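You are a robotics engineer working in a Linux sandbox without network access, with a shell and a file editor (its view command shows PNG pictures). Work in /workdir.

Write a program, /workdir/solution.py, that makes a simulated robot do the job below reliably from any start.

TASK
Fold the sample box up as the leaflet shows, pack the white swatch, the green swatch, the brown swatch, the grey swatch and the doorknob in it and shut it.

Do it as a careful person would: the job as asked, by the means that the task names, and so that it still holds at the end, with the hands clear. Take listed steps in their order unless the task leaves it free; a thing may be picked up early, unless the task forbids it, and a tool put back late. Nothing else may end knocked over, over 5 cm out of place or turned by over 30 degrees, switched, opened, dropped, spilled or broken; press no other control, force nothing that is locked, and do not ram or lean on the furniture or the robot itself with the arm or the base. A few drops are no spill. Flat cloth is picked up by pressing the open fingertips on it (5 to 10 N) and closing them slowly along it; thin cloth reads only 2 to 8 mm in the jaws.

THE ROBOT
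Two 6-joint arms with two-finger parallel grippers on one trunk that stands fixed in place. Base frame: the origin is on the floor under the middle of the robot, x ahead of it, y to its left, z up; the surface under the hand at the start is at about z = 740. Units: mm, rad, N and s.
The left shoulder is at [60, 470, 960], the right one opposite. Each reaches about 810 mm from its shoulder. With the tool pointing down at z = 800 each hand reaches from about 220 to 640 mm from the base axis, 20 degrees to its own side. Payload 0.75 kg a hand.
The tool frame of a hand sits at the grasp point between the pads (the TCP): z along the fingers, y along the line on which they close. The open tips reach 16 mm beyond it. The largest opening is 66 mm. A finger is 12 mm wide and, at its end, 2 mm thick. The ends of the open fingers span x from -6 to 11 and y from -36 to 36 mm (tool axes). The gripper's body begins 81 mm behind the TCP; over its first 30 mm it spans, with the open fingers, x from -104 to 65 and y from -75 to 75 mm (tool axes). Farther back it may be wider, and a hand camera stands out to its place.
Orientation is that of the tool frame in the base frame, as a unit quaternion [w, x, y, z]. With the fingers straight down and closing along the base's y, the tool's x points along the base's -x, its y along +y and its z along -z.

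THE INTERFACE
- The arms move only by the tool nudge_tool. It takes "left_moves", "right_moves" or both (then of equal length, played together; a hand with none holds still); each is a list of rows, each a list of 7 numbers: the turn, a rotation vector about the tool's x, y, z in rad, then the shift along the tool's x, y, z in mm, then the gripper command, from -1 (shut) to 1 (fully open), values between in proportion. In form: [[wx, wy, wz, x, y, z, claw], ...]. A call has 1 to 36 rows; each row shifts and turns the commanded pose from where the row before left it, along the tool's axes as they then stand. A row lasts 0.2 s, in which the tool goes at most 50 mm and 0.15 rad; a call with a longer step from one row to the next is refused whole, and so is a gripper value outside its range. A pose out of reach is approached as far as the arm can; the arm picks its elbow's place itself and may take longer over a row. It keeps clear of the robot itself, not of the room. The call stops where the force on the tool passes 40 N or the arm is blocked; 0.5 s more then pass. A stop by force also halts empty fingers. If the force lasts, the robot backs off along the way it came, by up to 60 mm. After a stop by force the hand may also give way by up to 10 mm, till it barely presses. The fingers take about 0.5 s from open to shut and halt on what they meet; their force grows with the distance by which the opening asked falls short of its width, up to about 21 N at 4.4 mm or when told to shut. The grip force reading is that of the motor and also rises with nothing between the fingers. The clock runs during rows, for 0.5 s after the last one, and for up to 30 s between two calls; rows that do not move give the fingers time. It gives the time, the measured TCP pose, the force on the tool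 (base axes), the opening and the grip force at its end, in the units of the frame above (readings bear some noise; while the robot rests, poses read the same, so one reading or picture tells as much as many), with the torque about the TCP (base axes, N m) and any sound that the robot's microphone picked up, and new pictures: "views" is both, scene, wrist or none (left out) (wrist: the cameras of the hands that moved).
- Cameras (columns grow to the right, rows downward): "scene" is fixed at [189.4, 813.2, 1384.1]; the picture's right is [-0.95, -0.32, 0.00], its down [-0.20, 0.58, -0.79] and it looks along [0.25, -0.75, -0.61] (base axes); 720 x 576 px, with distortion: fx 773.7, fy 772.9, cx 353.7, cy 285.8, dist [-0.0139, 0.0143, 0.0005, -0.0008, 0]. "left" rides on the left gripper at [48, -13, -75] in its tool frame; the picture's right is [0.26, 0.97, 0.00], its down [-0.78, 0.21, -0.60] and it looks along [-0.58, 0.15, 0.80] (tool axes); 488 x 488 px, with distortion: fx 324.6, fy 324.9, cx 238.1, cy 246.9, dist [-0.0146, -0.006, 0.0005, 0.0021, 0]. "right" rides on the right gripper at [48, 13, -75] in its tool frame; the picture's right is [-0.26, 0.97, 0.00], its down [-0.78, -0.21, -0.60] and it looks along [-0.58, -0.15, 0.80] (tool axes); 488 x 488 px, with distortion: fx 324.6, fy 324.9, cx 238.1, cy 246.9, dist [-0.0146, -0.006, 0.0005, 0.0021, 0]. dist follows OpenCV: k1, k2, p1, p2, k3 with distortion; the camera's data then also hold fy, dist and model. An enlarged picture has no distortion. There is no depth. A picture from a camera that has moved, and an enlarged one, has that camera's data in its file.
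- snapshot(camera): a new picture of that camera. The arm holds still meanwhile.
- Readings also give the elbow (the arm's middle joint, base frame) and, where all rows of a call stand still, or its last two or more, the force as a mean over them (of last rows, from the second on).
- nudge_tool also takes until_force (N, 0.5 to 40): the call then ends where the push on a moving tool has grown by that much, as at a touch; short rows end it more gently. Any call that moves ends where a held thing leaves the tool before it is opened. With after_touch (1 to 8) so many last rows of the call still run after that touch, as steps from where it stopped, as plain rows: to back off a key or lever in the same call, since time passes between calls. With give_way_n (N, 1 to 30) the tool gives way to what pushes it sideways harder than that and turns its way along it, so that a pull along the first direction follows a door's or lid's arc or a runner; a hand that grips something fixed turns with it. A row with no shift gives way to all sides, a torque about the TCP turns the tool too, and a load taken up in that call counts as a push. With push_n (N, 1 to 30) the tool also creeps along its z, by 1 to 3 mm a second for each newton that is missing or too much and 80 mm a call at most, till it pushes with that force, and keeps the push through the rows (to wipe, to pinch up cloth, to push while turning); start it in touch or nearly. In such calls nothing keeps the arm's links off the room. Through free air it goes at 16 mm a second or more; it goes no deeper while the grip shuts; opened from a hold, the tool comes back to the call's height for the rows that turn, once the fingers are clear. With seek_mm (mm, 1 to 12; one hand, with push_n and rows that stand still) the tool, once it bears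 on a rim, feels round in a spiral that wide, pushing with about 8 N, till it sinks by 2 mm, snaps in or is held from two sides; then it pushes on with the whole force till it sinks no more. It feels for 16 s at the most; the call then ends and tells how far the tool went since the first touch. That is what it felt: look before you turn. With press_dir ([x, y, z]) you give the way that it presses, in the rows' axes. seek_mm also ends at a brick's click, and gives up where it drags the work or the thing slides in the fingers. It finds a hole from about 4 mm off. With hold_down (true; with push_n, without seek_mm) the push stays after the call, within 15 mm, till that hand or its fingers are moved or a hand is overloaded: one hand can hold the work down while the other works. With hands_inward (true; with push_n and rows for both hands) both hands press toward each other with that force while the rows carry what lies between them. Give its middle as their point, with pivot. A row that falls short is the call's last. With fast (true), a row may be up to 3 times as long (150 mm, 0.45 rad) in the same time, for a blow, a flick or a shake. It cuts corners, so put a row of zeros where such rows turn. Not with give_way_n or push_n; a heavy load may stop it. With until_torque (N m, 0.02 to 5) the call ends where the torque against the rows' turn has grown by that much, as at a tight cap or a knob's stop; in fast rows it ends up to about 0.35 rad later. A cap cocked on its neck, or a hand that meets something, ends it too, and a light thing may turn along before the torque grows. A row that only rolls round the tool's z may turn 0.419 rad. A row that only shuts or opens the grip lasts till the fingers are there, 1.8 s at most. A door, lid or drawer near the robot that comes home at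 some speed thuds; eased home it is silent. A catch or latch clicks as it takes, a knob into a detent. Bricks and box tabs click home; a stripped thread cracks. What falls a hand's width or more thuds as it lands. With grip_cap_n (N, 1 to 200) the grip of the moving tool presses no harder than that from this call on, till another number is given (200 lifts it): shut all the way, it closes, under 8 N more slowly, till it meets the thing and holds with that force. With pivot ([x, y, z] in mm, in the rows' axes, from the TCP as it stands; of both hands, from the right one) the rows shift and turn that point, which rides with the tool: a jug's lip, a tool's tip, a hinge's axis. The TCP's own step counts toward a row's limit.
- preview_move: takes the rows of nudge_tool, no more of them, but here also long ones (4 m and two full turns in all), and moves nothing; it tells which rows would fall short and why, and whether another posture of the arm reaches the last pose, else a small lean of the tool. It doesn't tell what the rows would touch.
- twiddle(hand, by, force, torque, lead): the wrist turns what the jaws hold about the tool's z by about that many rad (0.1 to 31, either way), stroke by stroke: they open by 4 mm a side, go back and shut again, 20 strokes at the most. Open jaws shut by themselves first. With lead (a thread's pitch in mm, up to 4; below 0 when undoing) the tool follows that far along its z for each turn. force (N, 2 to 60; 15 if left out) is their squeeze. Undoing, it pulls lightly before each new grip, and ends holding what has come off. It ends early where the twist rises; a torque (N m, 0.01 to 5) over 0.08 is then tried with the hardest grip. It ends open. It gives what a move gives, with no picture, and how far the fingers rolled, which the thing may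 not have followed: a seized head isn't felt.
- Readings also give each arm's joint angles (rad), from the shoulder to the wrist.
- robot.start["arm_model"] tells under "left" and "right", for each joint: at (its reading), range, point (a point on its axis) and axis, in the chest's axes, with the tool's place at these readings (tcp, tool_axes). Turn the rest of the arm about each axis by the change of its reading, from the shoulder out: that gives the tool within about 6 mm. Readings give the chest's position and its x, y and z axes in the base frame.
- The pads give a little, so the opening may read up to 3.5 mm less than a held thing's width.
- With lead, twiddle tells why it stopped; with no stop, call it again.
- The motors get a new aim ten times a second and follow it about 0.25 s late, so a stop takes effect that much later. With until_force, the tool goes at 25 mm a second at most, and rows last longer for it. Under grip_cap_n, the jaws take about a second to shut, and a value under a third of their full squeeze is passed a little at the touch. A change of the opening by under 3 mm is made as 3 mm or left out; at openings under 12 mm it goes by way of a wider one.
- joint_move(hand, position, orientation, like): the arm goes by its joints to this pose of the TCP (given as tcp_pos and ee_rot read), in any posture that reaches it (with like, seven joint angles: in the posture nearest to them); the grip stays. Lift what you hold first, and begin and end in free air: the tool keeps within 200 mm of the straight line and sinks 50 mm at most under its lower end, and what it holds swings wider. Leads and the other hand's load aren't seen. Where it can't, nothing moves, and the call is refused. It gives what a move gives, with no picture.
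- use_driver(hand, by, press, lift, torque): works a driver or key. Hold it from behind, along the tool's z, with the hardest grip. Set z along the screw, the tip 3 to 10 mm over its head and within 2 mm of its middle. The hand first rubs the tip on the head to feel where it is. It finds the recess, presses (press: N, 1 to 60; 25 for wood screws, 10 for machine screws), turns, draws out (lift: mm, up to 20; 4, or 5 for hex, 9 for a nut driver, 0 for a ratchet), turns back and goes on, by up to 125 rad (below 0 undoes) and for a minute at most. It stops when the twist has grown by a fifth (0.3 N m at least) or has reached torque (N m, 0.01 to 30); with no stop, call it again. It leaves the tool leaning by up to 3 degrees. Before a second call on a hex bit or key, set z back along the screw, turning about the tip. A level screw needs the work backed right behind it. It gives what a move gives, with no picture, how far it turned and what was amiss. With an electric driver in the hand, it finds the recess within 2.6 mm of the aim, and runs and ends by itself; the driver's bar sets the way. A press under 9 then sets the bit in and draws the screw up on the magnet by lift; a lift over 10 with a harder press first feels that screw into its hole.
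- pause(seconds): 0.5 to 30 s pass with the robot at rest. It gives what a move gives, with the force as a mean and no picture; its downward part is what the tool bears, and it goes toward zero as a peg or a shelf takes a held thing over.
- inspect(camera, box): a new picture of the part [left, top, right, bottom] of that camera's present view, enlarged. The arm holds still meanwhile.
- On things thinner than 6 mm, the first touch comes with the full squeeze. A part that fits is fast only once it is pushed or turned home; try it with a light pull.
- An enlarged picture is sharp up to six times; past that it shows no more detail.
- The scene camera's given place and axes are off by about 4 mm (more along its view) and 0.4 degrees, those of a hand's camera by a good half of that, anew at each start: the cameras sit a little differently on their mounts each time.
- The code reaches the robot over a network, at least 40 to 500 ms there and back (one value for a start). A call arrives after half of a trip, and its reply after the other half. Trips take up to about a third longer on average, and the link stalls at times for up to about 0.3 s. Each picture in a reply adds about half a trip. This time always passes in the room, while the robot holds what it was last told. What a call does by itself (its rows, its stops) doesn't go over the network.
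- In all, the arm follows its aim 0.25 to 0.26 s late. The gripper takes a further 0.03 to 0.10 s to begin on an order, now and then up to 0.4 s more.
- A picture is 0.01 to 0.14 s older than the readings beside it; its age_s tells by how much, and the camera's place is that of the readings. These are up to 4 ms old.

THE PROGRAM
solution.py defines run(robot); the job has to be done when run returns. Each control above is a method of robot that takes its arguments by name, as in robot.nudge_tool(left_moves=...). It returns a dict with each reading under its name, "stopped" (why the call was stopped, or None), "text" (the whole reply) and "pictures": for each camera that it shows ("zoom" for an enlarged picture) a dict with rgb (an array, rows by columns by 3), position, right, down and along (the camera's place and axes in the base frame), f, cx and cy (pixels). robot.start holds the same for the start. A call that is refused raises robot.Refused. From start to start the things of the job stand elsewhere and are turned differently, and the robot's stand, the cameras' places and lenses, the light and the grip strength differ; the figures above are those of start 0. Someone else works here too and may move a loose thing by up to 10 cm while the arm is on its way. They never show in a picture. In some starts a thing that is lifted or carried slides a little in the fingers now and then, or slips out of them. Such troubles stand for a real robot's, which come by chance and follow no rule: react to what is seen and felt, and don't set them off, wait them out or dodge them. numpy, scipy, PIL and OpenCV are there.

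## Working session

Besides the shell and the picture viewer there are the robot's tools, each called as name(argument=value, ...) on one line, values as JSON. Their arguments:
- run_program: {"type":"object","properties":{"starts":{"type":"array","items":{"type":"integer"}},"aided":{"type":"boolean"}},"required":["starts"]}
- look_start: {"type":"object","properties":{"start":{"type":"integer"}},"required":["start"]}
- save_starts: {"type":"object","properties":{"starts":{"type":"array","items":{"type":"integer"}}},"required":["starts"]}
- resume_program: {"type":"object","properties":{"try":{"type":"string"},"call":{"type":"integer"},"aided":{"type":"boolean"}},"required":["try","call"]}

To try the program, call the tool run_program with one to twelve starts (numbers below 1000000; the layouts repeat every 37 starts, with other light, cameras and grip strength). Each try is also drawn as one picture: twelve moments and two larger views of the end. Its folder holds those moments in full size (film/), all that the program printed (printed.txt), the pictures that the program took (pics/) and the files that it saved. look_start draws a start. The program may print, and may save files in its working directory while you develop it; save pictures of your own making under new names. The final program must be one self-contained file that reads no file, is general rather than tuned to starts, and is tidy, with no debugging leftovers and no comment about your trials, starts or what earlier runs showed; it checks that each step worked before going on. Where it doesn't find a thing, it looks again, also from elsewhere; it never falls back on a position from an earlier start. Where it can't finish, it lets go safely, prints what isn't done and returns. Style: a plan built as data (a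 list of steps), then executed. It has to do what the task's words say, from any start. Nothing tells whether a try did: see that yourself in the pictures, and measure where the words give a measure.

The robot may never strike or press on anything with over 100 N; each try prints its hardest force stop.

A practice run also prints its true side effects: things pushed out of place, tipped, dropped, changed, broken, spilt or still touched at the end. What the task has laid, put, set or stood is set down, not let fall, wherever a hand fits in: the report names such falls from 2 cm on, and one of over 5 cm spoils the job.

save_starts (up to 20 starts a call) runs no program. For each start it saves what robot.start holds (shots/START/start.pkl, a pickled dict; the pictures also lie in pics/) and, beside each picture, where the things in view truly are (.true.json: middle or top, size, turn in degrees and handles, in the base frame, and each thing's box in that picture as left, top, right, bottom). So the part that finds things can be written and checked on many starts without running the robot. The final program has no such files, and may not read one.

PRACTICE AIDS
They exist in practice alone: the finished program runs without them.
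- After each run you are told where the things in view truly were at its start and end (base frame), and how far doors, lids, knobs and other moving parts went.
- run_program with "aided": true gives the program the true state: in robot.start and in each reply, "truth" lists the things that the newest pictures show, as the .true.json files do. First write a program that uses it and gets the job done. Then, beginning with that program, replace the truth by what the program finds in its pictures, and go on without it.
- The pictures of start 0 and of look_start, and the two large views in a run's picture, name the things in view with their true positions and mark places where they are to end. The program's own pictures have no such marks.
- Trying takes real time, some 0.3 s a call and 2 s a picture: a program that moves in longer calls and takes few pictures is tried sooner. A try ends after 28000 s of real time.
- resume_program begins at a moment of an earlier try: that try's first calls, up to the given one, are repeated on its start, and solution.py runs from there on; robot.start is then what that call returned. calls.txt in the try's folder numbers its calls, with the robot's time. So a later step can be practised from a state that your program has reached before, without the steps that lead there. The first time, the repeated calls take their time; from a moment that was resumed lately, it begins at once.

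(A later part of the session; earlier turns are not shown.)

```bash
cd /workdir && cat src/f_fold.py
```

```text
# ---------------------------------------------------------------------------- holding and sliding

FACINGS = (1, -1)
WAYSIDE = np.array([372.0, 5, 0])


def tips(axes, point, across=0, along=0):
    """The tool's frame when its tips, this far across and along from their middle, are at a point."""
    return pose(axes, point - axes @ [TIP_CENTRE + along, across, TIP])


def astride(crease, stance, roll, point, outward=0):
    """The tool's frame with its jaws across a crease, rolled about it by an angle.

    The stance is (place along the crease, lean along it, facing). `point` is y + iz in the crease's
    frame: where the tips are, taken `outward` from their middle.
    """
    along, lean, facing = stance
    axes = rot_x(roll * DEG) @ rot_y(lean * DEG) @ np.diag([facing, -facing, -1])
    return crease @ tips(axes, [along, point.real, point.imag], -facing * outward, 5 * facing * np.sign(lean))


def stances(places, leans, lean_cost):
    return {(along, lean, facing): 0.3 * rank + lean_cost * abs(lean)
            for rank, along in enumerate(places) for lean in leans for facing in FACINGS}


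def seated(job, hand, crease, stance, depth):
    """With the inner tip on the card: the crease's frame as if that tip were at `depth`, and its true depth."""
    planned = astride(crease, stance, 0, -depth + 1j, -OPEN / 2)
    tip = place(inverse(planned) @ crease, [stance[0], -depth, 1])
    along, y, z = place(inverse(crease) @ job.arms[hand].tool(), tip)
    return crease @ pose(at=[along - stance[0], y + depth, z - 1]), -y


def pinch(job, hand, tool):
    """Goes to a frame astride a flap and shuts the jaws on it."""
    job.move(hand, tool, step=15, free=True)
    job.move(hand, Way(width=0, rows=3), hold=2)
    if not 0.8 < job.width(hand) < 9:
        raise Trouble('the fingers have missed the card')


def hold_down(job, hand, spots, clear_of, force):
    """Keeps the box in place with shut fingertips, at one of some spots of its flat parts."""
    def path(rank, tilt, swing, roll):
        point = place(job.box.frame, [*spots[rank], CARD])
        heading = np.arctan2(*(point - SHOULDER[hand])[1::-1])
        axes = rot_z(heading + swing * DEG) @ rot_y(np.pi - tilt * DEG) @ rot_z(roll * DEG)
        tool = raised(tips(axes, point), np.abs(axes[2, :2]) @ [5, 2])
        return [raised(tool, 70), tool]

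    options = {(rank, tilt, swing, roll): 0.3 * rank + 0.08 * tilt + 0.005 * abs(roll)
               for rank in range(len(spots)) for tilt in (10, 20, 30, 40) for swing in (-40, -20, 0, 20, 40)
               for roll in (0, 90, -90, 150, -150)}
    option = job.choose([hand], options, path, 0, clear_of, standing_card(job.box)).option
    job.approach(hand, lambda: path(*option)[0], 0)
    job.land(hand, path(*option)[1], force)
    job.engaged.add(hand)


def slide(job, station):
    """Takes the box by a raised side wall and slides it to a spot, or first to where both hands reach it."""
    goals = [station] + [WAYSIDE] * int(norm(job.box.spot[:2] - WAYSIDE[:2]) > 15)

    def astride_wall(wall, stance):
        angle = job.box.folds[wall]
        return astride(job.box.crease(wall), stance, angle - 90, 24 * turned(angle))

    def path(rank, wall, *stance):
        box = job.box
        grasp = inverse(box.frame) @ astride_wall(wall, stance)
        frames = [on_table(box.spot + (goals[rank] - box.spot) * part) @ grasp for part in np.linspace(0, 1, 5)]
        return [raised(frames[0], 60), *frames, raised(frames[-1], 60)]

    options = {}
    for wall in SIDES:
        card = standing_card(job.box, (wall,))
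        for stance, cost in stances((0, 20, -20, 40, -40, 60, -60, 72, -72), range(-30, 31, 10), 0.15).items():
            if job.box.folds[wall] > 55 and gap(hand_balls(astride_wall(wall, stance), 30), card) > 3:
                options.update({(rank, wall, *stance): 30 * rank + cost for rank in range(len(goals))})
    _, hand, option, balls = job.choose(HANDS, options, path, 40)
    job.make_room(hand, balls)
    job.approach(hand, lambda: path(*option)[0], 43)
    _, grasp, *frames, above = path(*option)
    pinch(job, hand, grasp)
    job.belief.loosen(8, 3)
    job.move(hand, *[raised(frame, 1) for frame in frames], step=8)
    job.belief.mean[Belief.SPOT] = goals[option[0]]
    job.move(hand, Way(width=33, rows=3), above)
    job.check(hand)


def bring_box(job, station):
    """Sees to it that the box lies at a station (x, y, yaw in degrees)."""
    goal = np.array(station) * [1, 1, DEG]
    for _ in range(4):
        off = job.box.spot - goal
        if norm(off[:2]) < 10 and abs(off[2]) < 4 * DEG:
            return
        slide(job, goal)
    raise Trouble('the box does not follow the hand')


# ---------------------------------------------------------------------------- creasing flaps

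SIDES = ('near side', 'far side')
Flap = namedtuple('Flap', 'length places last_stroke goal')
FLAPS = {
    'near side': Flap(51, (0, 20, -20, 40, -40, 60, -60, 72, -72), 137, 74),
    'far side': Flap(51, (0, -20, 20, -40, 40, -60, 60), 137, 74),
    'top': Flap(50.1, (-15, 0, 15), 122, 54),
    'near wing': Flap(42.5, (-235, -250, -220), 164, 92),
    'far wing': Flap(42.5, (250, 235, 265), 164, 92),
    'tuck': Flap(42.7, (0, 15, -15), 122, 59),
}
TOP_WIDTH = 6.8
STEEPEST_ROLL = 45


def bend_of(box, name):
    """A flap's angle; the top of the front wall and the inner wall count as one flap."""
    return box.folds[name] + (box.folds['inner'] if name == 'top' else 0)


def creased(job, name):
    return bend_of(job.box, name) >= FLAPS[name].goal


def section(name, angle):
    """The root and the edge of a flap's outer face, as y + iz in its crease's frame."""
    root = TOP_WIDTH * turned(angle / 2) if name == 'top' else 0
    return root + turned(angle) * (np.array([0, FLAPS[name].length]) - 0.5j * CARD)


def opening(name, angle, depth, roll):
    """The opening at which the outer finger meets a flap, with the inner tip `depth` inside its crease."""
    root, edge = (section(name, angle) + depth - 0.5j * CARD) * turned(-roll)
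    at_tip = np.interp(0, [root.imag, edge.imag], [root.real, edge.real]) if root.imag < 0 < edge.imag else -np.inf
    return max(edge.real - edge.imag * np.tan(5 * DEG), at_tip)


def first_roll(angle):
    return np.interp(angle, [1, 4, 12, 40], [-2.6, -2.2, 0, 3])


def stroke_depth(name, angle):
    """How far inside the crease the inner tip can stand, with the outer one clear of the flap's edge."""
    margin = 4.5 if name == 'top' else 6.5 if angle < 20 else 4
    deepest = 11 if angle < 5 else FLAPS[name].length * (0.8 if FLAPS[name].last_stroke < 160 else 0.88)
    return min(OPEN - section(name, angle)[1].real - margin, deepest)


def stroke_rolls(name, depth, start, end):
    """(angle, roll) pairs at which the outer finger carries the flap's edge along without sliding."""
    def edge(angle):
        return section(name, angle)[1] + depth - 0.5j * CARD

    first = first_roll(start)
    height = max((edge(start) * turned(-first)).imag, 0)
    for angle in np.linspace(start, end, max(2, int((end - start) / 6) + 1)):
        roll = (np.angle(edge(angle)) - np.arcsin(min(1, height / abs(edge(angle))))) / DEG
        least = np.interp(angle - start, [0, 35], [first, STEEPEST_ROLL]) if start > 45 else first
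        yield angle, np.clip(roll, least, STEEPEST_ROLL)


def stroke(job, hand, name, stance):
    """Bends a flap further: the inner fingertip pins the card while the hand rolls round it."""
    start, crease = bend_of(job.box, name), job.box.crease(name)
    if start < 26:
        end, grip, squeeze, dwell = (25 if start < 5 and name != 'top' else start + 49), 7, 8, 3
    elif start < 50:
        end, grip, squeeze, dwell = 120, 12, 4, 1
    else:
        end, grip, squeeze, dwell = FLAPS[name].last_stroke, 200, 0, 5
    depth = stroke_depth(name, start)

    def at(roll, width):
        return astride(crease, stance, roll, -depth + 1j, -width / 2)

    job.move(hand, raised(at(first_roll(start), OPEN), section(name, start)[1].imag + 14))
    job.land(hand, at(first_roll(start), OPEN), 22)
    crease, true_depth = seated(job, hand, crease, stance, depth)
    away = max(unit((crease[:3, 3] - SHOULDER[hand]) * [1, 1, 0]) @ crease[:3, 1], 0)
    ways = []
    for angle, roll in stroke_rolls(name, true_depth, start, end):
        width = opening(name, angle, true_depth, roll)
        if start < 50:
            force = DOWN * (24 + 5 * away - 4 * (end > 100)) - crease[:3, 1] * (3 + 5 * away)
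        else:
            force = DOWN * np.interp(angle, [90, 150], [17, 22])
        ways.append(Way(at(roll, width), width - squeeze, force))
    springs_to = max(0.59 * end - (13 if name == 'top' else 0.5 if dwell > 3 else 5.5), start)
    job.foresee({name: springs_to - (bend_of(job.box, name) - job.box.folds[name])}, 3 + 0.12 * (springs_to - start))
    job.move(hand, replace(ways[0], force=DOWN * 20, rows=2), step=3, hold=3, grip=grip)
    job.move(hand, *ways[1:], step=7, hold=2, grip=grip)
    job.wait(dwell)
    width = min(job.width(hand) + 25, OPEN)
    tip = inverse(crease) @ job.arms[hand].tool() @ inverse(ways[-1].tool) @ crease
    crease = crease @ pose(at=[0, place(tip, [stance[0], -depth, 1])[1] + depth, 0])
    job.move(hand, Way(at(roll, width), width, DOWN * 10), Way(at(3, OPEN), OPEN, DOWN * 10), step=8)
    job.leave(hand, section(name, springs_to)[1].imag + 14)
    aside = moved(job.arms[hand].goal(), crease[:3, :3] @ [0, -35, 10])
    if springs_to > 55 and job.arms[hand].reaches(aside):
        job.move(hand, aside)
    job.belief.loosen(2, 1)
    job.check(hand)


def crease_path(job, name, stance):
    """Where the hand waits above a flap, and the extremes of its strokes."""
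    crease, angle, deepest = job.box.crease(name), bend_of(job.box, name), stroke_depth(name, FLAPS[name].goal - 15)
    frames = [astride(crease, stance, roll, 1.5j - depth, -width / 2) for roll, depth, width in
              ((-2.6, stroke_depth(name, angle), 66), (20, 9, 66), (45, 9, 50), (45, deepest, 45), (45, deepest, 10))]
    return [raised(frames[0], section(name, angle)[1].imag + 50), *frames]


def choose_crease(job, name):
    options = stances(FLAPS[name].places, range(-30, 31, 6), 0.5)
    return job.choose(HANDS, options, lambda *stance: crease_path(job, name, stance))


def crease_flap(job, name):
    """Creases a flap stroke by stroke, until it stays at its angle."""
    _, hand, stance, balls = choose_crease(job, name)
    job.make_room(hand, balls)
    job.approach(hand, lambda: crease_path(job, name, stance)[0], OPEN)
    for _ in range(8):
        if creased(job, name):
            return
        hover = crease_path(job, name, stance)[0]
        if norm(hover[:2, 3] - job.arms[hand].goal()[:2, 3]) > 85 or job.arms[hand].goal()[2, 3] > TABLE + 130:
            job.travel(hand, hover, OPEN)
        stroke(job, hand, name, stance)
    raise Trouble(f'the {name} does not stay up')


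def first_side(job):
    """Raises the side wall that is easier to reach where the blank lies, to have a handle on it."""
    costs = {}
    for name in SIDES:
        with suppress(Trouble):
            costs[name] = choose_crease(job, name).cost - 0.5 * job.box.folds[name]
    if not costs:
        raise Trouble('neither side wall can be reached')
    crease_flap(job, min(costs, key=costs.get))


def turn_ear(job, name, hand, end, spots):
    """Pinches an ear and swings it in past square, while the other hand holds the blank."""
    side, height = PANELS[name].parent, 15 if end < 140 else 31

    def frames(facing, lean, angles):
        for angle in angles:
            flap = job.box.folded({side: 89, name: angle}).flap(name)
            point = place(flap, [np.sign(flap[2, 0]) * (PANELS[side].crease + height), 42, 0])
            z = DOWN + unit((point - SHOULDER[hand]) * [1, 1, 0]) * np.tan(lean * DEG)
            yield tips(aim(z - flap[:3, 2] * (z @ flap[:3, 2]), flap[:3, 1] * facing), point)

    def path(facing, lean):
        swing = list(frames(facing, lean, np.linspace(job.box.folds[name], end, 12)))
        return [raised(swing[0], 75 - height), *swing]

    options = {(facing, lean): 0.1 * lean for facing in FACINGS for lean in (0, 12, 24)}
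    _, _, option, balls = job.choose([hand], options, path, 30)
    hold_down(job, OTHER[hand], spots, balls, 16)
    job.approach(hand, lambda: path(*option)[0], 43)
    _, grasp, *swing = path(*option)
    pinch(job, hand, grasp)
    rest = 0.58 * end
    job.foresee({name: rest})
    job.move(hand, *swing, step=10)
    job.wait(5)
    back = list(frames(*option, np.linspace(end, rest + 3, 5)))
    job.move(hand, *back[1:], Way(width=23, rows=3), Way(raised(back[-1], 85 - height), step=25), step=12)
    job.check(hand)
    job.leave(OTHER[hand], 80)
    if job.box.folds[name] < rest - 20:
        raise Trouble(f'the {name} has not stayed in')


# ---------------------------------------------------------------------------- the double front wall

WALL_HEIGHT, FORK_PLACE = 51.2, 40
LOCKED = {'front': 89.5, 'top': 90, 'inner': 90, 'near side': 89.5, 'far side': 89.5,
          'near front ear': 90, 'far front ear': 90}
SPRUNG = [{'front': front, 'top': top, 'inner': inner, 'near side': 78, 'far side': 78,
           'near front ear': 78, 'far front ear': 78}
          for front in (35, 52) for top, inner in ((40, 0), (60, 0), (60, 30), (60, 55))]


class Brace:
    """A hand that stands astride a side wall and holds it upright, so that its ear lies low."""
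    DEPTH = 35

    def __init__(self, job, hand, name, places, clear_of):
        def path(roll, *stance):
            return [astride(job.box.crease(name), stance, roll, 1.5j - self.DEPTH, -width / 2)
                    for width in (OPEN, opening(name, 90, self.DEPTH, roll))]

        options = {(roll, *stance): cost + 0.1 * roll for roll in (6, 15, 25)
                   for stance, cost in stances(places, range(-30, 31, 10), 0.1).items()}
        option = job.choose([hand], options, path, 60, clear_of, standing_card(job.box, (name,))).option
        job.approach(hand, lambda: raised(path(*option)[0], 70), OPEN)
        job.land(hand, path(*option)[0], 20)
        job.engaged.add(hand)
        self.job, self.hand, self.name, self.roll, self.stance = job, hand, name, option[0], option[1:]
        self.crease, self.depth = seated(job, hand, job.box.crease(name), self.stance, self.DEPTH)

    def way(self, width, force):
        return Way(astride(self.crease, self.stance, self.roll, 1j - self.DEPTH, -width / 2), width, force)

    def hold(self, angle, press=20, push=0):
        """Holds the wall at an angle, pressing the floor down and pushing it towards the front."""
        way = self.way(opening(self.name, angle, self.depth, self.roll), self.job.box.frame[:3, :3] @ [0, push, -press])
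        self.job.move(self.hand, replace(way, width=way.width + 1.5, rows=2), step=3)
        self.job.belief.expect(self.name, angle - 3, 3)

    def place(self):
        return place(self.job.arms[self.hand].tool(), [TIP_CENTRE, 0, TIP])[:2]

    def release(self):
        self.job.move(self.hand, self.way(OPEN, DOWN * 12), step=5)
        self.job.leave(self.hand, 80)


def at_front(job, facing, outer_tip, roll, width, force=0j):
    """A waypoint astride the front wall; the tip and the force are y + iz in its crease's frame."""
    crease = job.box.crease('front')
    return Way(astride(crease, (FORK_PLACE, 0, facing), roll, outer_tip, width / 2), width,
               crease[:3, :3] @ [0, force.real, force.imag])


def under_front(job, facing, angle, force):
    """The outer tip of the open jaws holds the front wall at an angle."""
    return at_front(job, facing, turned(angle) * (43 - 0.5j * CARD), np.interp(angle, [50, 80], [-53, -58]), OPEN, force)


def over_front(job, facing, angle, reach, height, force):
    """The outer tip holds the front wall upright; the inner one has the inner wall rolled to an angle."""
    top = WALL_HEIGHT + TOP_WIDTH * turned(min(88, angle - 8))
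    outer_tip = CARD / 2 + 1j * height
    span = outer_tip - 1j * (top + turned(angle) * (reach - 0.5j * CARD))
    return at_front(job, facing, outer_tip, min(np.angle(span) / DEG, 0), abs(span), force)


def entry_path(job, facing):
    """The outer finger slips under the front wall and raises it."""
    entry = turned(job.box.folds['front']) * (43 - 17j)
    entry = entry.real + 1j * max(entry.imag, 6)
    return ([at_front(job, facing, entry + offset, -52, OPEN) for offset in (35 + 65j, 35 + 15j, 0)]
            + [under_front(job, facing, 62, -4 + 2j), under_front(job, facing, 80, -8 + 2j)])


def fork_path(job, facing):
    """With the front wall upright, the inner finger lays its top level."""
    return [over_front(job, facing, 60, 28, 41, -10 + 0j), over_front(job, facing, 70, 30, 38, -8 - 12j)]


def roll_path(job, facing):
    """The jaws close and stand up, and so roll the inner wall down over the ears."""
    keys = ((95, 32, 34, -1 - 6j), (115, 33, 30, -1 - 8j), (130, 34, 26, -1 - 9j), (145, 35, 22, -9j))
    return [over_front(job, facing, *key) for key in keys] + [at_front(job, facing, 1.5 + 16j, 0, 28, -3j)]


def lift_path(job, facing):
    """The front wall is drawn up by the inner wall."""
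    box, frames = job.box, []
    for part in np.linspace(0, 1, 8):
        front, top = box.folds['front'], box.folds['top']
        flap = box.folded({'front': front + (72 - front) * part, 'top': top - 5 * part}).flap('inner')
        frames.append(tips(aim(-flap[:3, 1], flap[:3, 0] * facing), place(flap, [-30, 26, 0])))
    return [backed(frames[0], 45), *frames]


def lift_front(job, hand, facing):
    job.approach(hand, lambda: lift_path(job, facing)[0], 43)
    _, *frames = lift_path(job, facing)
    pinch(job, hand, frames[0])
    job.foresee({'front': 35, 'top': job.box.folds['top'] - 3}, 4)
    job.move(hand, *frames[1:], step=10)
    job.wait(5)
    away = backed(frames[-4], 45)
    job.move(hand, *frames[-2:-5:-1], Way(width=43, rows=3), Way(away, step=25), raised(away, 30), step=12)
    job.check(hand)
    if job.box.folds['front'] < 22:
        raise Trouble('the front wall has not come up')


def stand_front(job, hand, facing, brace):
    """Pushes the front wall against the side wall's end, harder and harder, as the box gives way."""
    job.approach(hand, lambda: entry_path(job, facing)[0].tool, OPEN)
    _, lower, *ways = entry_path(job, facing)
    job.engaged.add(hand)
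    job.foresee({'front': 86, 'top': 73, 'inner': 3, 'near front ear': 100, 'far front ear': 90}, 4, SPRUNG)
    job.move(hand, replace(lower, step=15), ways[0], step=7)
    held_at, lag = brace.place(), np.inf
    job.move(hand, *ways[1:], step=7)
    for force in (10, 13, 16, 19, 22):
        job.move(hand, replace(under_front(job, facing, 90.5, 2j - force), rows=2), step=5)
        job.wait(2)
        job.belief.mean[Belief.SPOT][:2] += brace.place() - held_at
        held_at = brace.place()
        lag = (job.arms[hand].tool() - under_front(job, facing, 90.5, 0j).tool)[:3, 3] @ job.box.frame[:3, 1]
        if lag < 1:
            break
    if lag > 6:
        raise Trouble('the front wall does not come upright')
    job.wait(3)


def follow(job, hand, ways):
    """Rolls the inner wall along a path, and checks that the jaws could close on the way."""
    job.move(hand, *ways, step=7)
    if job.width(hand) > ways[-1].width + 7:
        raise Trouble('the inner wall does not roll over')


def squeeze_tabs(job, hand, facing):
    """Draws the inner wall's foot along the floor, easing its load, until the tabs are over their slots."""
    job.move(hand, at_front(job, facing, 1.5 + 5j, 0, 29, -2 - 6j), step=4, hold=3)
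    tip = place(inverse(job.box.crease('front')) @ job.arms[hand].tool(), [0, 0, TIP])
    outer_tip = 1.5 + 1j * tip[2]
    for width, force in ((22, 0j), (20, 10j), (16, 10 + 12j), (12, 20 + 12j), (10, 22 + 16j),
                         (10, 25 + 18j), (10, 27 + 12j), (10, 27 + 20j)):
        job.move(hand, replace(at_front(job, facing, outer_tip, 0, width, force), width=0), step=4, hold=3)
        job.wait(3)
        if job.width(hand) < 5:
            raise Trouble('the inner wall has slipped from the fingers')
        if job.width(hand) < 12:
            job.move(hand, replace(at_front(job, facing, outer_tip - 2j, 0, 10, -14j), width=0), step=4, hold=3)
            return
    raise Trouble('the tabs have not reached their slots')


def roll_front(job, hand):
    """Raises the front wall and rolls the inner wall over both ears until its tabs click home."""
    helper, options, flat = OTHER[hand], {(facing,): 0 for facing in FACINGS}, job.box.folds['front'] < 22

    def whole_path(facing):
        return entry_path(job, facing)[2:] + fork_path(job, facing) + roll_path(job, facing)

    lift = job.choose([hand], options, lambda facing: lift_path(job, facing), 30) if flat else None
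    _, _, (facing,), balls = job.choose([hand], options, whole_path)
    early = np.vstack([hand_balls(way.tool, way.width) for way in entry_path(job, facing) + fork_path(job, facing)])
    brace = Brace(job, helper, 'far side', (20, 35, 0), np.vstack([early, lift.balls]) if flat else early)
    brace.hold(89)
    if flat:
        lift_front(job, hand, *lift.option)
    brace.hold(90, 27, 5)
    stand_front(job, hand, facing, brace)
    follow(job, hand, fork_path(job, facing))
    brace.hold(92, 27, 3)
    job.wait(3)
    brace.release()
    job.belief.loosen(7, 2, 3)
    brace = Brace(job, helper, 'near side', (-20, -35, 0), balls)
    if job.box.folds['front'] < 70:
        raise Trouble('the front wall has fallen back')
    brace.hold(92)
    follow(job, hand, roll_path(job, facing))
    job.foresee({**LOCKED, 'top': 97, 'inner': 50}, 2, SPRUNG)
    brace.release()
    hold_down(job, helper, [(FORK_PLACE + u, v) for u, v in ((0, 20), (0, 0), (0, -20), (-20, -20))], (), 32)
    squeeze_tabs(job, hand, facing)
    job.foresee(LOCKED, 1, SPRUNG)
    job.move(hand, Way(width=40, rows=3))
    job.leave(hand, 80)
    job.belief.loosen(4, 2)
    job.check(hand)
    if job.box.folds['front'] < 80:
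        raise Trouble('the front wall has sprung open')

    def on_top():
        return at_front(job, facing, -3.4 + 54j, 0, 0).tool

    job.move(hand, Way(raised(on_top(), 25), 0, rows=3))
    job.land(hand, on_top(), 30)
    job.wait(3)
    job.leave(hand, 70)
    job.leave(helper, 80)
    job.check(hand)
    if job.box.folds['front'] < 80:
        raise Trouble('the front wall has sprung open')
```

```bash
cd /workdir && cat src/g_lid.py src/h_pack.py src/z_plan.py
```

```text
# ---------------------------------------------------------------------------- the lid

SHUT = {'back': 89.5, 'lid': 89.5, 'tuck': 88, 'near wing': 92, 'far wing': 92}


def on_outside(name, folds, distance, off=CARD / 2):
    """The point v + iz of a flap's outer face, this far from its crease, in the box's frame."""
    box = Box(np.zeros(3), folds)
    return complex(*place(inverse(box.frame) @ box.flap(name), [0, distance, -off])[1:])


def in_profile(job, point, pointing, facing):
    """Tips at v + iz, the fingers at an angle from straight down towards +v, closing along u."""
    z = np.array([0, np.sin(pointing * DEG), -np.cos(pointing * DEG)])
    return job.box.frame @ tips(aim(z, np.cross([facing, 0, 0], z)), [0, point.real, point.imag])


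def spanning(job, rear_tip, front_tip, facing, force=0j, slack=0):
    """A waypoint with the two tips at these points v + iz."""
    across, middle, frame = front_tip - rear_tip, (front_tip + rear_tip) / 2, job.box.frame
    axes = aim([0, across.imag, -across.real], [facing, 0, 0])
    return Way(frame @ tips(axes, [0, middle.real, middle.imag]), abs(across) + slack,
               frame[:3, :3] @ [0, force.real, force.imag])


def hold_front(job, hand):
    """Keeps the box down by the top of its front wall, where the lid has room to come over."""
    def path(facing):
        tool = in_profile(job, 88 + 57.5j, -45, facing)
        return [raised(tool, 50), tool]

    option = job.choose([hand], {(facing,): 0 for facing in FACINGS}, path, 0).option
    job.approach(hand, lambda: path(*option)[0], 0)
    job.land(hand, path(*option)[1], 18)
    job.engaged.add(hand)


def raise_back(job, hand):
    """Swings the back wall and the lid up by a wing, so that they stay off the table."""
    name = 'near wing'

    def path(facing, slant):
        frames = []
        for angle in np.linspace(job.box.folds['back'], 92, 9):
            box = job.box.folded({'back': angle, name: min(job.box.folds[name], 97)})
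            wing, lean = box.flap(name), (slant + 0.12 * angle) * DEG
            z = -wing[:3, 1] * np.cos(lean) + wing[:3, 0] * np.sin(lean)
            frames.append(tips(aim(z, np.cross(wing[:3, 2], z) * facing), place(wing, [-235, 24, 0])))
        return [backed(frames[0], 50), *frames]

    options = {(facing, slant): 0.1 * (45 - slant) for facing in FACINGS for slant in (35, 40, 45)}
    hold_front(job, OTHER[hand])
    option = job.choose([hand], options, path, 20).option
    job.approach(hand, lambda: path(*option)[0], 26)
    _, *frames = path(*option)
    pinch(job, hand, frames[0])
    job.foresee({'back': 33, 'lid': 0}, 5)
    job.move(hand, *frames[1:], step=14)
    job.wait(5)
    job.move(hand, *frames[-2:-6:-1], Way(width=26, rows=3), Way(backed(frames[-5], 70), step=25), step=14)
    job.leave(OTHER[hand], 70)
    job.check(hand)
    if job.box.folds['back'] < 20:
        raise Trouble('the back wall has not stayed up')


def push_path(job, facing):
    """Shut fingertips stand the back wall up and bring the lid most of the way over."""
    start = job.box.folds['back'], job.box.folds['lid']
    keys = [(*start, 140, 75, 25), (*start, 140, 75, 3), (55, 0, 140, 75, 3), (72, 0, 110, 75, 3),
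            (90, 0, 100, 70, 3), (90, 15, 100, 65, 3), (90, 30, 100, 60, 3), (90, 46, 100, 52, 3),
            (90, 64, 100, 48, 3)]
    keys = keys[:2] + [(max(back, start[0]), max(lid, start[1]), *rest) for back, lid, *rest in keys[2:]]
    frames = [in_profile(job, on_outside('lid', {'back': back, 'lid': lid}, distance, off), pointing, facing)
              for back, lid, distance, pointing, off in keys]
    behind = moved(frames[0], job.box.frame[:3, 1] * -80)
    return [raised(behind, 120), behind, *frames]


def tuck_path(job, facing):
    """The jaws span the lid's edge, bend the tuck flap under and lead it in behind the front wall."""
    def astride_edge(lid, tuck, reach, force=0j, slack=0):
        folds = {'back': 90, 'lid': lid, 'tuck': tuck}
        return spanning(job, on_outside('lid', folds, 145), on_outside('tuck', folds, reach), facing, force, slack)

    def on_lid(lid, slope):
        rear_tip = on_outside('lid', {'back': 90, 'lid': lid}, 152)
        return spanning(job, rear_tip, rear_tip + 34 * turned(-slope), facing, -4j)

    tuck = job.box.folds['tuck']
    above = astride_edge(np.clip(job.box.folds['lid'], 55, 66), tuck, 30, slack=15)
    return [replace(above, tool=backed(above.tool, 50)), astride_edge(66, tuck, 30),
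            astride_edge(67, 88, 30, -3 - 1j), astride_edge(69, 106, 30, -6 - 1j),
            astride_edge(75, 106, 27, -5 - 3j), astride_edge(81, 101, 20, -5 - 4j), on_lid(84, 15), on_lid(90, 2)]


def shut_lid(job, pusher):
    """Brings the lid over with its wings inside the walls, and tucks its flap in."""
    hand, options, before = OTHER[pusher], {(facing,): 0 for facing in FACINGS}, dict(job.box.folds)
    hold_front(job, hand)
    job.engaged.discard(hand)
    facing = job.choose([pusher], options, lambda facing: push_path(job, facing), 0).option[0]
    job.engaged.add(hand)
    job.approach(pusher, lambda: push_path(job, facing)[0], 0)
    _, *frames = push_path(job, facing)
    job.move(pusher, *frames[:2], free=True)
    job.engaged.add(pusher)
    ajar = [{'back': 49, 'lid': 22, 'tuck': before['tuck']}]
    job.foresee({'back': 90, 'lid': 61, 'near wing': 92, 'far wing': 94}, 2.5, ajar)
    job.move(pusher, *frames[2:], step=12)
    job.leave(hand, 8)
    job.move(hand, backed(job.arms[hand].goal(), 70))
    job.belief.loosen(5, 1)
    option = job.choose([hand], options, lambda facing: tuck_path(job, facing), 40).option
    job.move(hand, raised(job.arms[hand].goal(), 70))
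    job.approach(hand, lambda: tuck_path(job, *option)[0].tool, tuck_path(job, *option)[0].width)
    _, first, *ways = tuck_path(job, *option)
    job.move(hand, first, step=8)
    job.engaged.add(hand)
    stop, rearward = in_profile(job, -95 + 42j, 53, facing), -job.box.frame[:3, 1]
    job.move(pusher, backed(job.arms[pusher].goal(), 50), raised(moved(stop, 60 * rearward), 60),
             moved(stop, 25 * rearward), Way(stop, step=6), step=20)
    job.move(hand, *ways, step=6)
    job.press(hand, 10)
    job.foresee(SHUT, 2, [*ajar, {'lid': 74}])
    job.move(pusher, backed(stop, 70))
    job.wait(6)
    job.leave(hand, 80)
    job.engaged.clear()
    job.wait(5)
    job.find_box()
    if min(job.box.folds['back'], job.box.folds['lid']) < 84:
        raise Trouble('the lid is not shut')


# ---------------------------------------------------------------------------- carrying the things

SEARCH_SPOTS = [(x, side * y) for x, y in ((300, 400), (390, 370), (480, 400), (560, 320), (250, 300), (450, 240),
                                            (330, 530), (500, 520), (650, 330), (330, 180), (580, 180))
                for side in (1, -1)]
TABLE_SPOTS = grid((220, -680), (640, 680), 10)
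BLANK_AREA = np.array([(side * u, v, 0) for u, v in ((175, 160), (115, 215), (160, -315), (100, -372))
                       for side in (-1, 1)])
FRONT_AREA = np.array([(-90, 290, 0), (90, 290, 0)])
SLOTS = dict(zip(THINGS, [(46, 30, 0), (-46, 30, 0), (-52, -41, 90), (52, -41, 90), (0, -45, 0)]))
GRIP_WIDTHS = {name: (25, 36) if name == KNOB else (44, 54) for name in THINGS}


def bulk(name, spot, fingers=False):
    """Balls that fill a thing, and if asked for also the room that fingers need beside it."""
    if name == KNOB:
        balls = [(0, 0, 9, KNOB_RADIUS + 18 * fingers)]
    else:
        balls = [(x, y, 9, 9) for x in (-30, -10, 10, 30) for y in (-17, 0, 17)]
        balls += [(0, y, 9, 14) for y in (-36, 36) if fingers]
    balls = np.array(balls, float)
    return np.c_[place(on_table(spot), balls[:, :3]), balls[:, 3]]


def grasp_at(spot, in_box, lean, roll=0, turn=0):
    """The tool's frame round a thing: leaning along it, and for want of reach rolled or turned a little."""
    axes = rot_z(turn * DEG) @ rot_y(lean * DEG) @ rot_x(roll * DEG) @ np.diag([-1, 1, -1])
    height = 3.5 + CARD * in_box + 5 * abs(np.sin(lean * DEG)) + OPEN / 2 * abs(np.sin(roll * DEG))
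    return on_table(spot) @ tips(axes, [0, 0, height])


class Job(Rig):
    """The rig, with what is known of the things and of where the table is bare."""

    def __init__(self, robot):
        super().__init__(robot)
        self.things, self.lost_at = {}, []
        self.bare = np.zeros(len(TABLE_SPOTS), bool)

    def others(self, name, fingers=False):
        balls = [bulk(thing.name, thing.spot, fingers) for thing in self.things.values() if thing.name != name]
        return np.vstack([np.zeros((0, 4)), *balls])

    def notice(self, shot):
        """Takes in what a picture shows of the table and of the things that are not yet located."""
        sighting = Sighting(self.belief, shot)
        self.bare |= sighting.under(sighting.cardness, TABLE_SPOTS, np.zeros((1, 3)))[:, 0] < -0.4
        found = sighting.things()
        if self.box.folds['front'] > 80:
            found.update(Sighting(self.belief, shot, True).things(self.box.spot[:2] - 90, self.box.spot[:2] + 90))
        for name, thing in found.items():
            known = self.things.get(name)
            alone = gap(bulk(name, thing.spot), self.others(name)) > -8
            if alone and (not known or thing.score > known.score and not known.in_box):
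                self.things[name] = thing

    def view_table(self, x, y, distance):
        hand = 'left' if y > self.box.spot[1] else 'right'
        with suppress(Trouble):
            self.notice(self.view(hand, np.array([x, y, TABLE]), distance, 0))

    def locate(self, *names):
        """Looks for things: where they were lost, where the scene camera shows them, then all over."""
        def missing():
            return [name for name in names if name not in self.things]

        while missing() and self.lost_at:
            self.view_table(*self.lost_at.pop(), 340)
        if missing():
            for hand in HANDS:
                self.park(hand)
            for name, hint in Sighting(self.belief, self.shot('scene')).things().items():
                if name in missing():
                    self.view_table(*hint.spot[:2], 300)
        for x, y in [self.box.spot[:2] + [0, side] for side in (40, -40) if self.box.folds['front'] > 80] + SEARCH_SPOTS:
            if missing():
                self.view_table(x, y, 360)
        if missing():
            raise Trouble(f'the {missing()[0]} is nowhere to be seen')

    def confirm(self, hand, name, spot, in_box):
        """Looks from where the hand is whether a thing lies at a spot."""
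        thing = Sighting(self.belief, self.shot(hand), in_box).confirm(name, spot)
        if not thing:
            self.things.pop(name, None)
            self.lost_at = [spot[:2]]
            raise Trouble(f'the {name} is not where it was')
        self.things[name] = thing


def choose_carry(job, name, goals, into_box):
    """The hand, the grasp (turn of the thing's frame, lean, roll, turn) and the goal that are easiest."""
    spot, plans = job.things[name].spot, []
    around = np.vstack([standing_card(job.box), job.others(name)])
    easel = max(EASEL_FOOT, spot[0] + 45)
    spins = np.arange(0, 360, 20) if name == KNOB else (0, 180)
    slants = [(0, 0)] if name == KNOB else itertools.product((0, 10, -10), (0, 15, -15))
    grasps = {(spin, roll, turn): 1.2 * abs(roll) + 0.5 * abs(turn) for roll, turn in slants for spin in spins}
    for hand, lean in itertools.product(HANDS, (0, 10, -10, 20, -20, 30, -30, 38, -38, 45, -45)):
        def pick(spin, roll, turn):
            tool = grasp_at(spot + [0, 0, spin * DEG], False, lean, roll, turn)
            return [backed(tool, 55), tool, raised(tool, 35)]

        def put(*goal):
            tool = grasp_at(goal, into_box, lean)
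            return [raised(tool, 68 if into_box else 35), tool]

        if not plans or 0.15 * abs(lean) < min(plans)[0]:
            with suppress(Trouble):
                first = job.choose([hand], grasps, pick, OPEN, card=around, easel=easel)
                last = job.choose([hand], goals, put, GRIP_WIDTHS[name][1], card=around)
                spin, roll, turn = first.option
                plans.append((first.cost + last.cost + 0.15 * abs(lean), hand, (spin, lean, roll, turn), last.option))
    if not plans:
        raise Trouble(f'there is no way to carry the {name}')
    return min(plans)[1:]


def carry(job, name, hand, grasp, goal, into_box):
    """Picks a thing up, carries it low and sets it down at a spot."""
    spin, lean, roll, turn = grasp
    least, most = GRIP_WIDTHS[name]

    def around():
        return grasp_at(job.things[name].spot + [0, 0, spin * DEG], False, lean, roll, turn)

    def still_held():
        if not least < job.width(hand) < most:
            raise Trouble(f'the {name} is not in the hand')

    job.travel(hand, backed(around(), 125 if job.arms[hand].reaches(backed(around(), 125)) else 55), OPEN)
    job.confirm(hand, name, job.things[name].spot, False)
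    job.move(hand, backed(around(), 55), step=20, free=True)
    job.confirm(hand, name, job.things[name].spot, False)
    tool = around()
    job.lost_at = [job.things.pop(name).spot[:2]]
    job.move(hand, backed(tool, 28), tool, step=12, free=True)
    job.move(hand, Way(width=0, rows=3), hold=3)
    still_held()
    job.carrier, job.carried_from = hand, tool
    along, _, _ = twist(tool, job.arms[hand].tool())[3:]
    rise = job.arms[hand].tool()[2, 3] - tool[2, 3] + OPEN / 2 * abs(np.sin(roll * DEG))
    down = raised(grasp_at(goal, into_box, lean) @ pose(at=[along, 0, 0]), rise + along * np.sin(lean * DEG))
    try:
        job.move(hand, raised(tool, 35), step=12)
        still_held()
        job.travel(hand, raised(down, 68 if into_box else 35))
        still_held()
        job.move(hand, raised(down, 10), step=12, free=True)
        job.move(hand, raised(down, -2), step=4)
        still_held()
    finally:
        job.lost_at.append(job.arms[hand].tool()[:2, 3])
    job.carrier, width = None, job.width(hand) + 9
    job.move(hand, Way(width=width, rows=3))
    job.move(hand, Way(raised(down, 25), step=10), raised(down, 70))
    above = backed(raised(down, 30), 95)
    job.travel(hand, above if job.arms[hand].reaches(above) else raised(down, 70), OPEN)
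    job.confirm(hand, name, np.array(goal), into_box)
    job.lost_at = []


def work_area(job):
    """The outline of the part of the table that the blank and the fingers sweep while it is folded."""
    points = [place(job.box.frame, BLANK_AREA), place(on_table(np.multiply(AT_FRONT, [1, 1, DEG])), FRONT_AREA)]
    points += [place(on_table(np.multiply(station, [1, 1, DEG])), BLANK_AREA) for station in STATIONS]
    return cv2.convexHull(np.vstack(points)[:, :2].astype('f4'))[:, 0]


def apart_from(area, name, spot):
    return -max(inside(area, ball[:2]) + ball[3] for ball in bulk(name, spot))


def parking_spots(job, name):
    """Spots on the bare table beside the work area, with what each costs."""
    area, others, side = work_area(job), job.others(name, True), np.sign(job.things[name].spot[1])
    bare, spots = job.bare | (cdist(TABLE_SPOTS, others[:, :3] * [1, 1, 0]).min(1, initial=99) < 15), {}
    unsure = TABLE_SPOTS[~bare & (TABLE_SPOTS[:, 1] * side > 300)]
    for x, y, _ in grid((270, 340), (570, 620), 15):
        for yaw in (0,) if name == KNOB else np.arange(0, 180, 45) * DEG:
            spot = (x, side * y, yaw)
            if inside(area, spot[:2]) < -20 and apart_from(area, name, spot) > 14:
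                free = gap(bulk(name, spot, True), others)
                if free > 0 and gap(bulk(name, spot), np.c_[unsure + [0, 0, TABLE + 9], 0 * unsure[:, 0]]) > 8:
                    for spin in np.arange(0, 360, 45 if name == KNOB else 180) * DEG:
                        spots[x, side * y, yaw + spin] = 0.02 * abs(x - 400) + 0.03 * y + 0.2 * max(25 - free, 0)
    return dict(sorted(spots.items(), key=lambda entry: entry[1])[:300])


def set_aside(job, name):
    """Carries a thing to a free spot beside the work area."""
    side = np.sign(job.things[name].spot[1])
    for x in (330, 430, 530, None):
        spots = parking_spots(job, name)
        if len(spots) > 100 or x is None:
            break
        job.view_table(x, side * 470, 380)
    carry(job, name, *choose_carry(job, name, spots, False), False)


def make_way(job, name):
    job.locate(*THINGS)
    if apart_from(work_area(job), name, job.things[name].spot) < 6:
        set_aside(job, name)


def places_in_box(job, name):
    """Free spots on the box's floor, with what each costs; the thing's own slot costs least."""
    box, others, spots = job.box, job.others(name), {}
    spare = [(u, v, yaw) for u, v, _ in grid((-78, -60), (78, 60), 12) for yaw in (0, 90)]
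    for u, v, yaw in [SLOTS[name]] + spare:
        spot = np.r_[place(box.frame, [u, v, 0])[:2], box.spot[2] + yaw * DEG]
        reach = np.abs(place(inverse(box.frame), bulk(name, spot)[:, :3]) + [0, 2, 0])[:, :2].max(0)
        if (reach + (KNOB_RADIUS if name == KNOB else 9) < [100, 81]).all() and gap(bulk(name, spot), others) > 2:
            for spin in np.arange(0, 360, 30 if name == KNOB else 180) * DEG:
                spots[(*spot[:2], spot[2] + spin)] = 0 if (u, v, yaw) == SLOTS[name] else 40
    return spots


def pack(job, name):
    """Lays a thing on the box's floor, by way of a nearer spot if one grasp cannot do it."""
    job.locate(name)
    if job.things[name].in_box:
        return
    try:
        plan = choose_carry(job, name, places_in_box(job, name), True)
    except Trouble:
        set_aside(job, name)
        plan = choose_carry(job, name, places_in_box(job, name), True)
    carry(job, name, *plan, True)
    job.check(plan[0])


# ---------------------------------------------------------------------------- getting ready

GAUGING_VIEWS = [((0, 60), 330, 0, 10), ((-100, 90), 230, -90, 0), ((100, 90), 250, 90, 25),
                 ((-30, 130), 200, 0, 25)]


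def gauge(job):
    """Finds the blank, and from pictures of it how far the arms and the cameras are off."""
    belief, shots = job.belief, []

    def take_in(shot):
        lost = belief.spread(belief.SPOT.start) > 20
        belief.see(shot, search=(160, 50) if lost else (50, 12))
        shots.append(shot)

    belief.forget()
    take_in(job.shot('scene'))
    for hand in HANDS:
        for (u, v), distance, roll, tilt in GAUGING_VIEWS:
            u, v, roll = (u, v, roll) if hand == 'left' else (u, -110 - v, -roll)
            take_in(job.view(hand, place(job.box.frame, [u, v, 0]), distance, roll, tilt))
        job.park(hand)
    belief.forget()
    for hand in HANDS:
        belief.see_fingertips(hand, [shot for shot in shots if shot.name == hand])
    fitting = [shot.name for shot in shots if belief.see(shot)]
    if any(fitting.count(hand) < len(GAUGING_VIEWS) - 1 for hand in HANDS):
        raise Trouble('the pictures of the blank do not agree')
    belief.gauged = True


# ---------------------------------------------------------------------------- the plan

# Stations (x, y, yaw in degrees) to which the box is slid, so that each fold is within easy reach.
AT_NEAR_SIDE, AT_FAR_SIDE, AT_BACK, AT_FRONT = (420, 80, 0), (395, 70, 10), (400, -13, 0), (390, 55, 0)
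AT_NEAR_WING, AT_FAR_WING = (437, 40, 0), (405, 40, 0)
STATIONS = (AT_NEAR_SIDE, AT_FAR_SIDE, AT_BACK, AT_FRONT, AT_NEAR_WING, AT_FAR_WING)
ON_LID, ON_FRONT = [(0, -200), (0, -240), (-40, -200)], [(0, 170), (0, 115), (-40, 170)]
ATTEMPTS = 5

Step = namedtuple('Step', 'title action arguments station done', defaults=((), None, None))

PLAN = [
    Step('find the blank and gauge the arms', gauge),
    *[Step(f'see that the {name} is out of the way', make_way, (name,)) for name in THINGS],
    Step('raise the first side wall', first_side),
    Step('raise the near side wall', crease_flap, ('near side',), AT_NEAR_SIDE, creased),
    Step('raise the far side wall', crease_flap, ('far side',), AT_FAR_SIDE, creased),
    Step('turn in the far front ear', turn_ear, ('far front ear', 'left', 132, ON_LID), AT_FAR_SIDE),
    Step('turn in the near front ear', turn_ear, ('near front ear', 'left', 132, ON_LID), AT_FAR_SIDE),
    Step('turn in the far back ear', turn_ear, ('far back ear', 'right', 155, ON_FRONT), AT_BACK),
    Step('turn in the near back ear', turn_ear, ('near back ear', 'right', 155, ON_FRONT), AT_BACK),
    Step('crease the top of the front wall', crease_flap, ('top',), AT_FRONT, creased),
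    Step('raise the front wall and lock it over the ears', roll_front, ('left',), AT_FRONT),
    Step('fold in the far wing', crease_flap, ('far wing',), AT_FAR_WING, creased),
    Step('fold in the near wing', crease_flap, ('near wing',), AT_NEAR_WING, creased),
    Step('fold in the tuck flap', crease_flap, ('tuck',), AT_NEAR_WING, creased),
    Step('raise the back wall and the lid', raise_back, ('right',), AT_BACK),
    *[Step(f'pack the {name}', pack, (name,), AT_BACK) for name in THINGS],
    Step('shut the lid', shut_lid, ('right',), AT_BACK),
]


def carry_out(job, step):
    """Does a step, and tells whether it worked; after trouble it lets go, looks again and repeats it."""
    for attempt in range(ATTEMPTS):
        try:
            if attempt and job.belief.gauged:
                job.find_box()
            if step.done and step.done(job, step.arguments[0]):
                return True
            if step.station:
                bring_box(job, step.station)
            step.action(job, *step.arguments)
            return True
        except (Trouble, job.robot.Refused) as trouble:
            print(f'Trying to {step.title}: {trouble}.')
            with suppress(Trouble, job.robot.Refused):
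                job.let_go()
    return False


def run(robot):
    job = Job(robot)
    left_over = list(itertools.dropwhile(lambda step: carry_out(job, step), PLAN))
    for hand in HANDS:
        with suppress(Trouble, robot.Refused):
            job.park(hand)
    if left_over:
        print('Not done:', '; '.join(step.title for step in left_over))
    else:
        print('The box is folded, packed and shut.')
```

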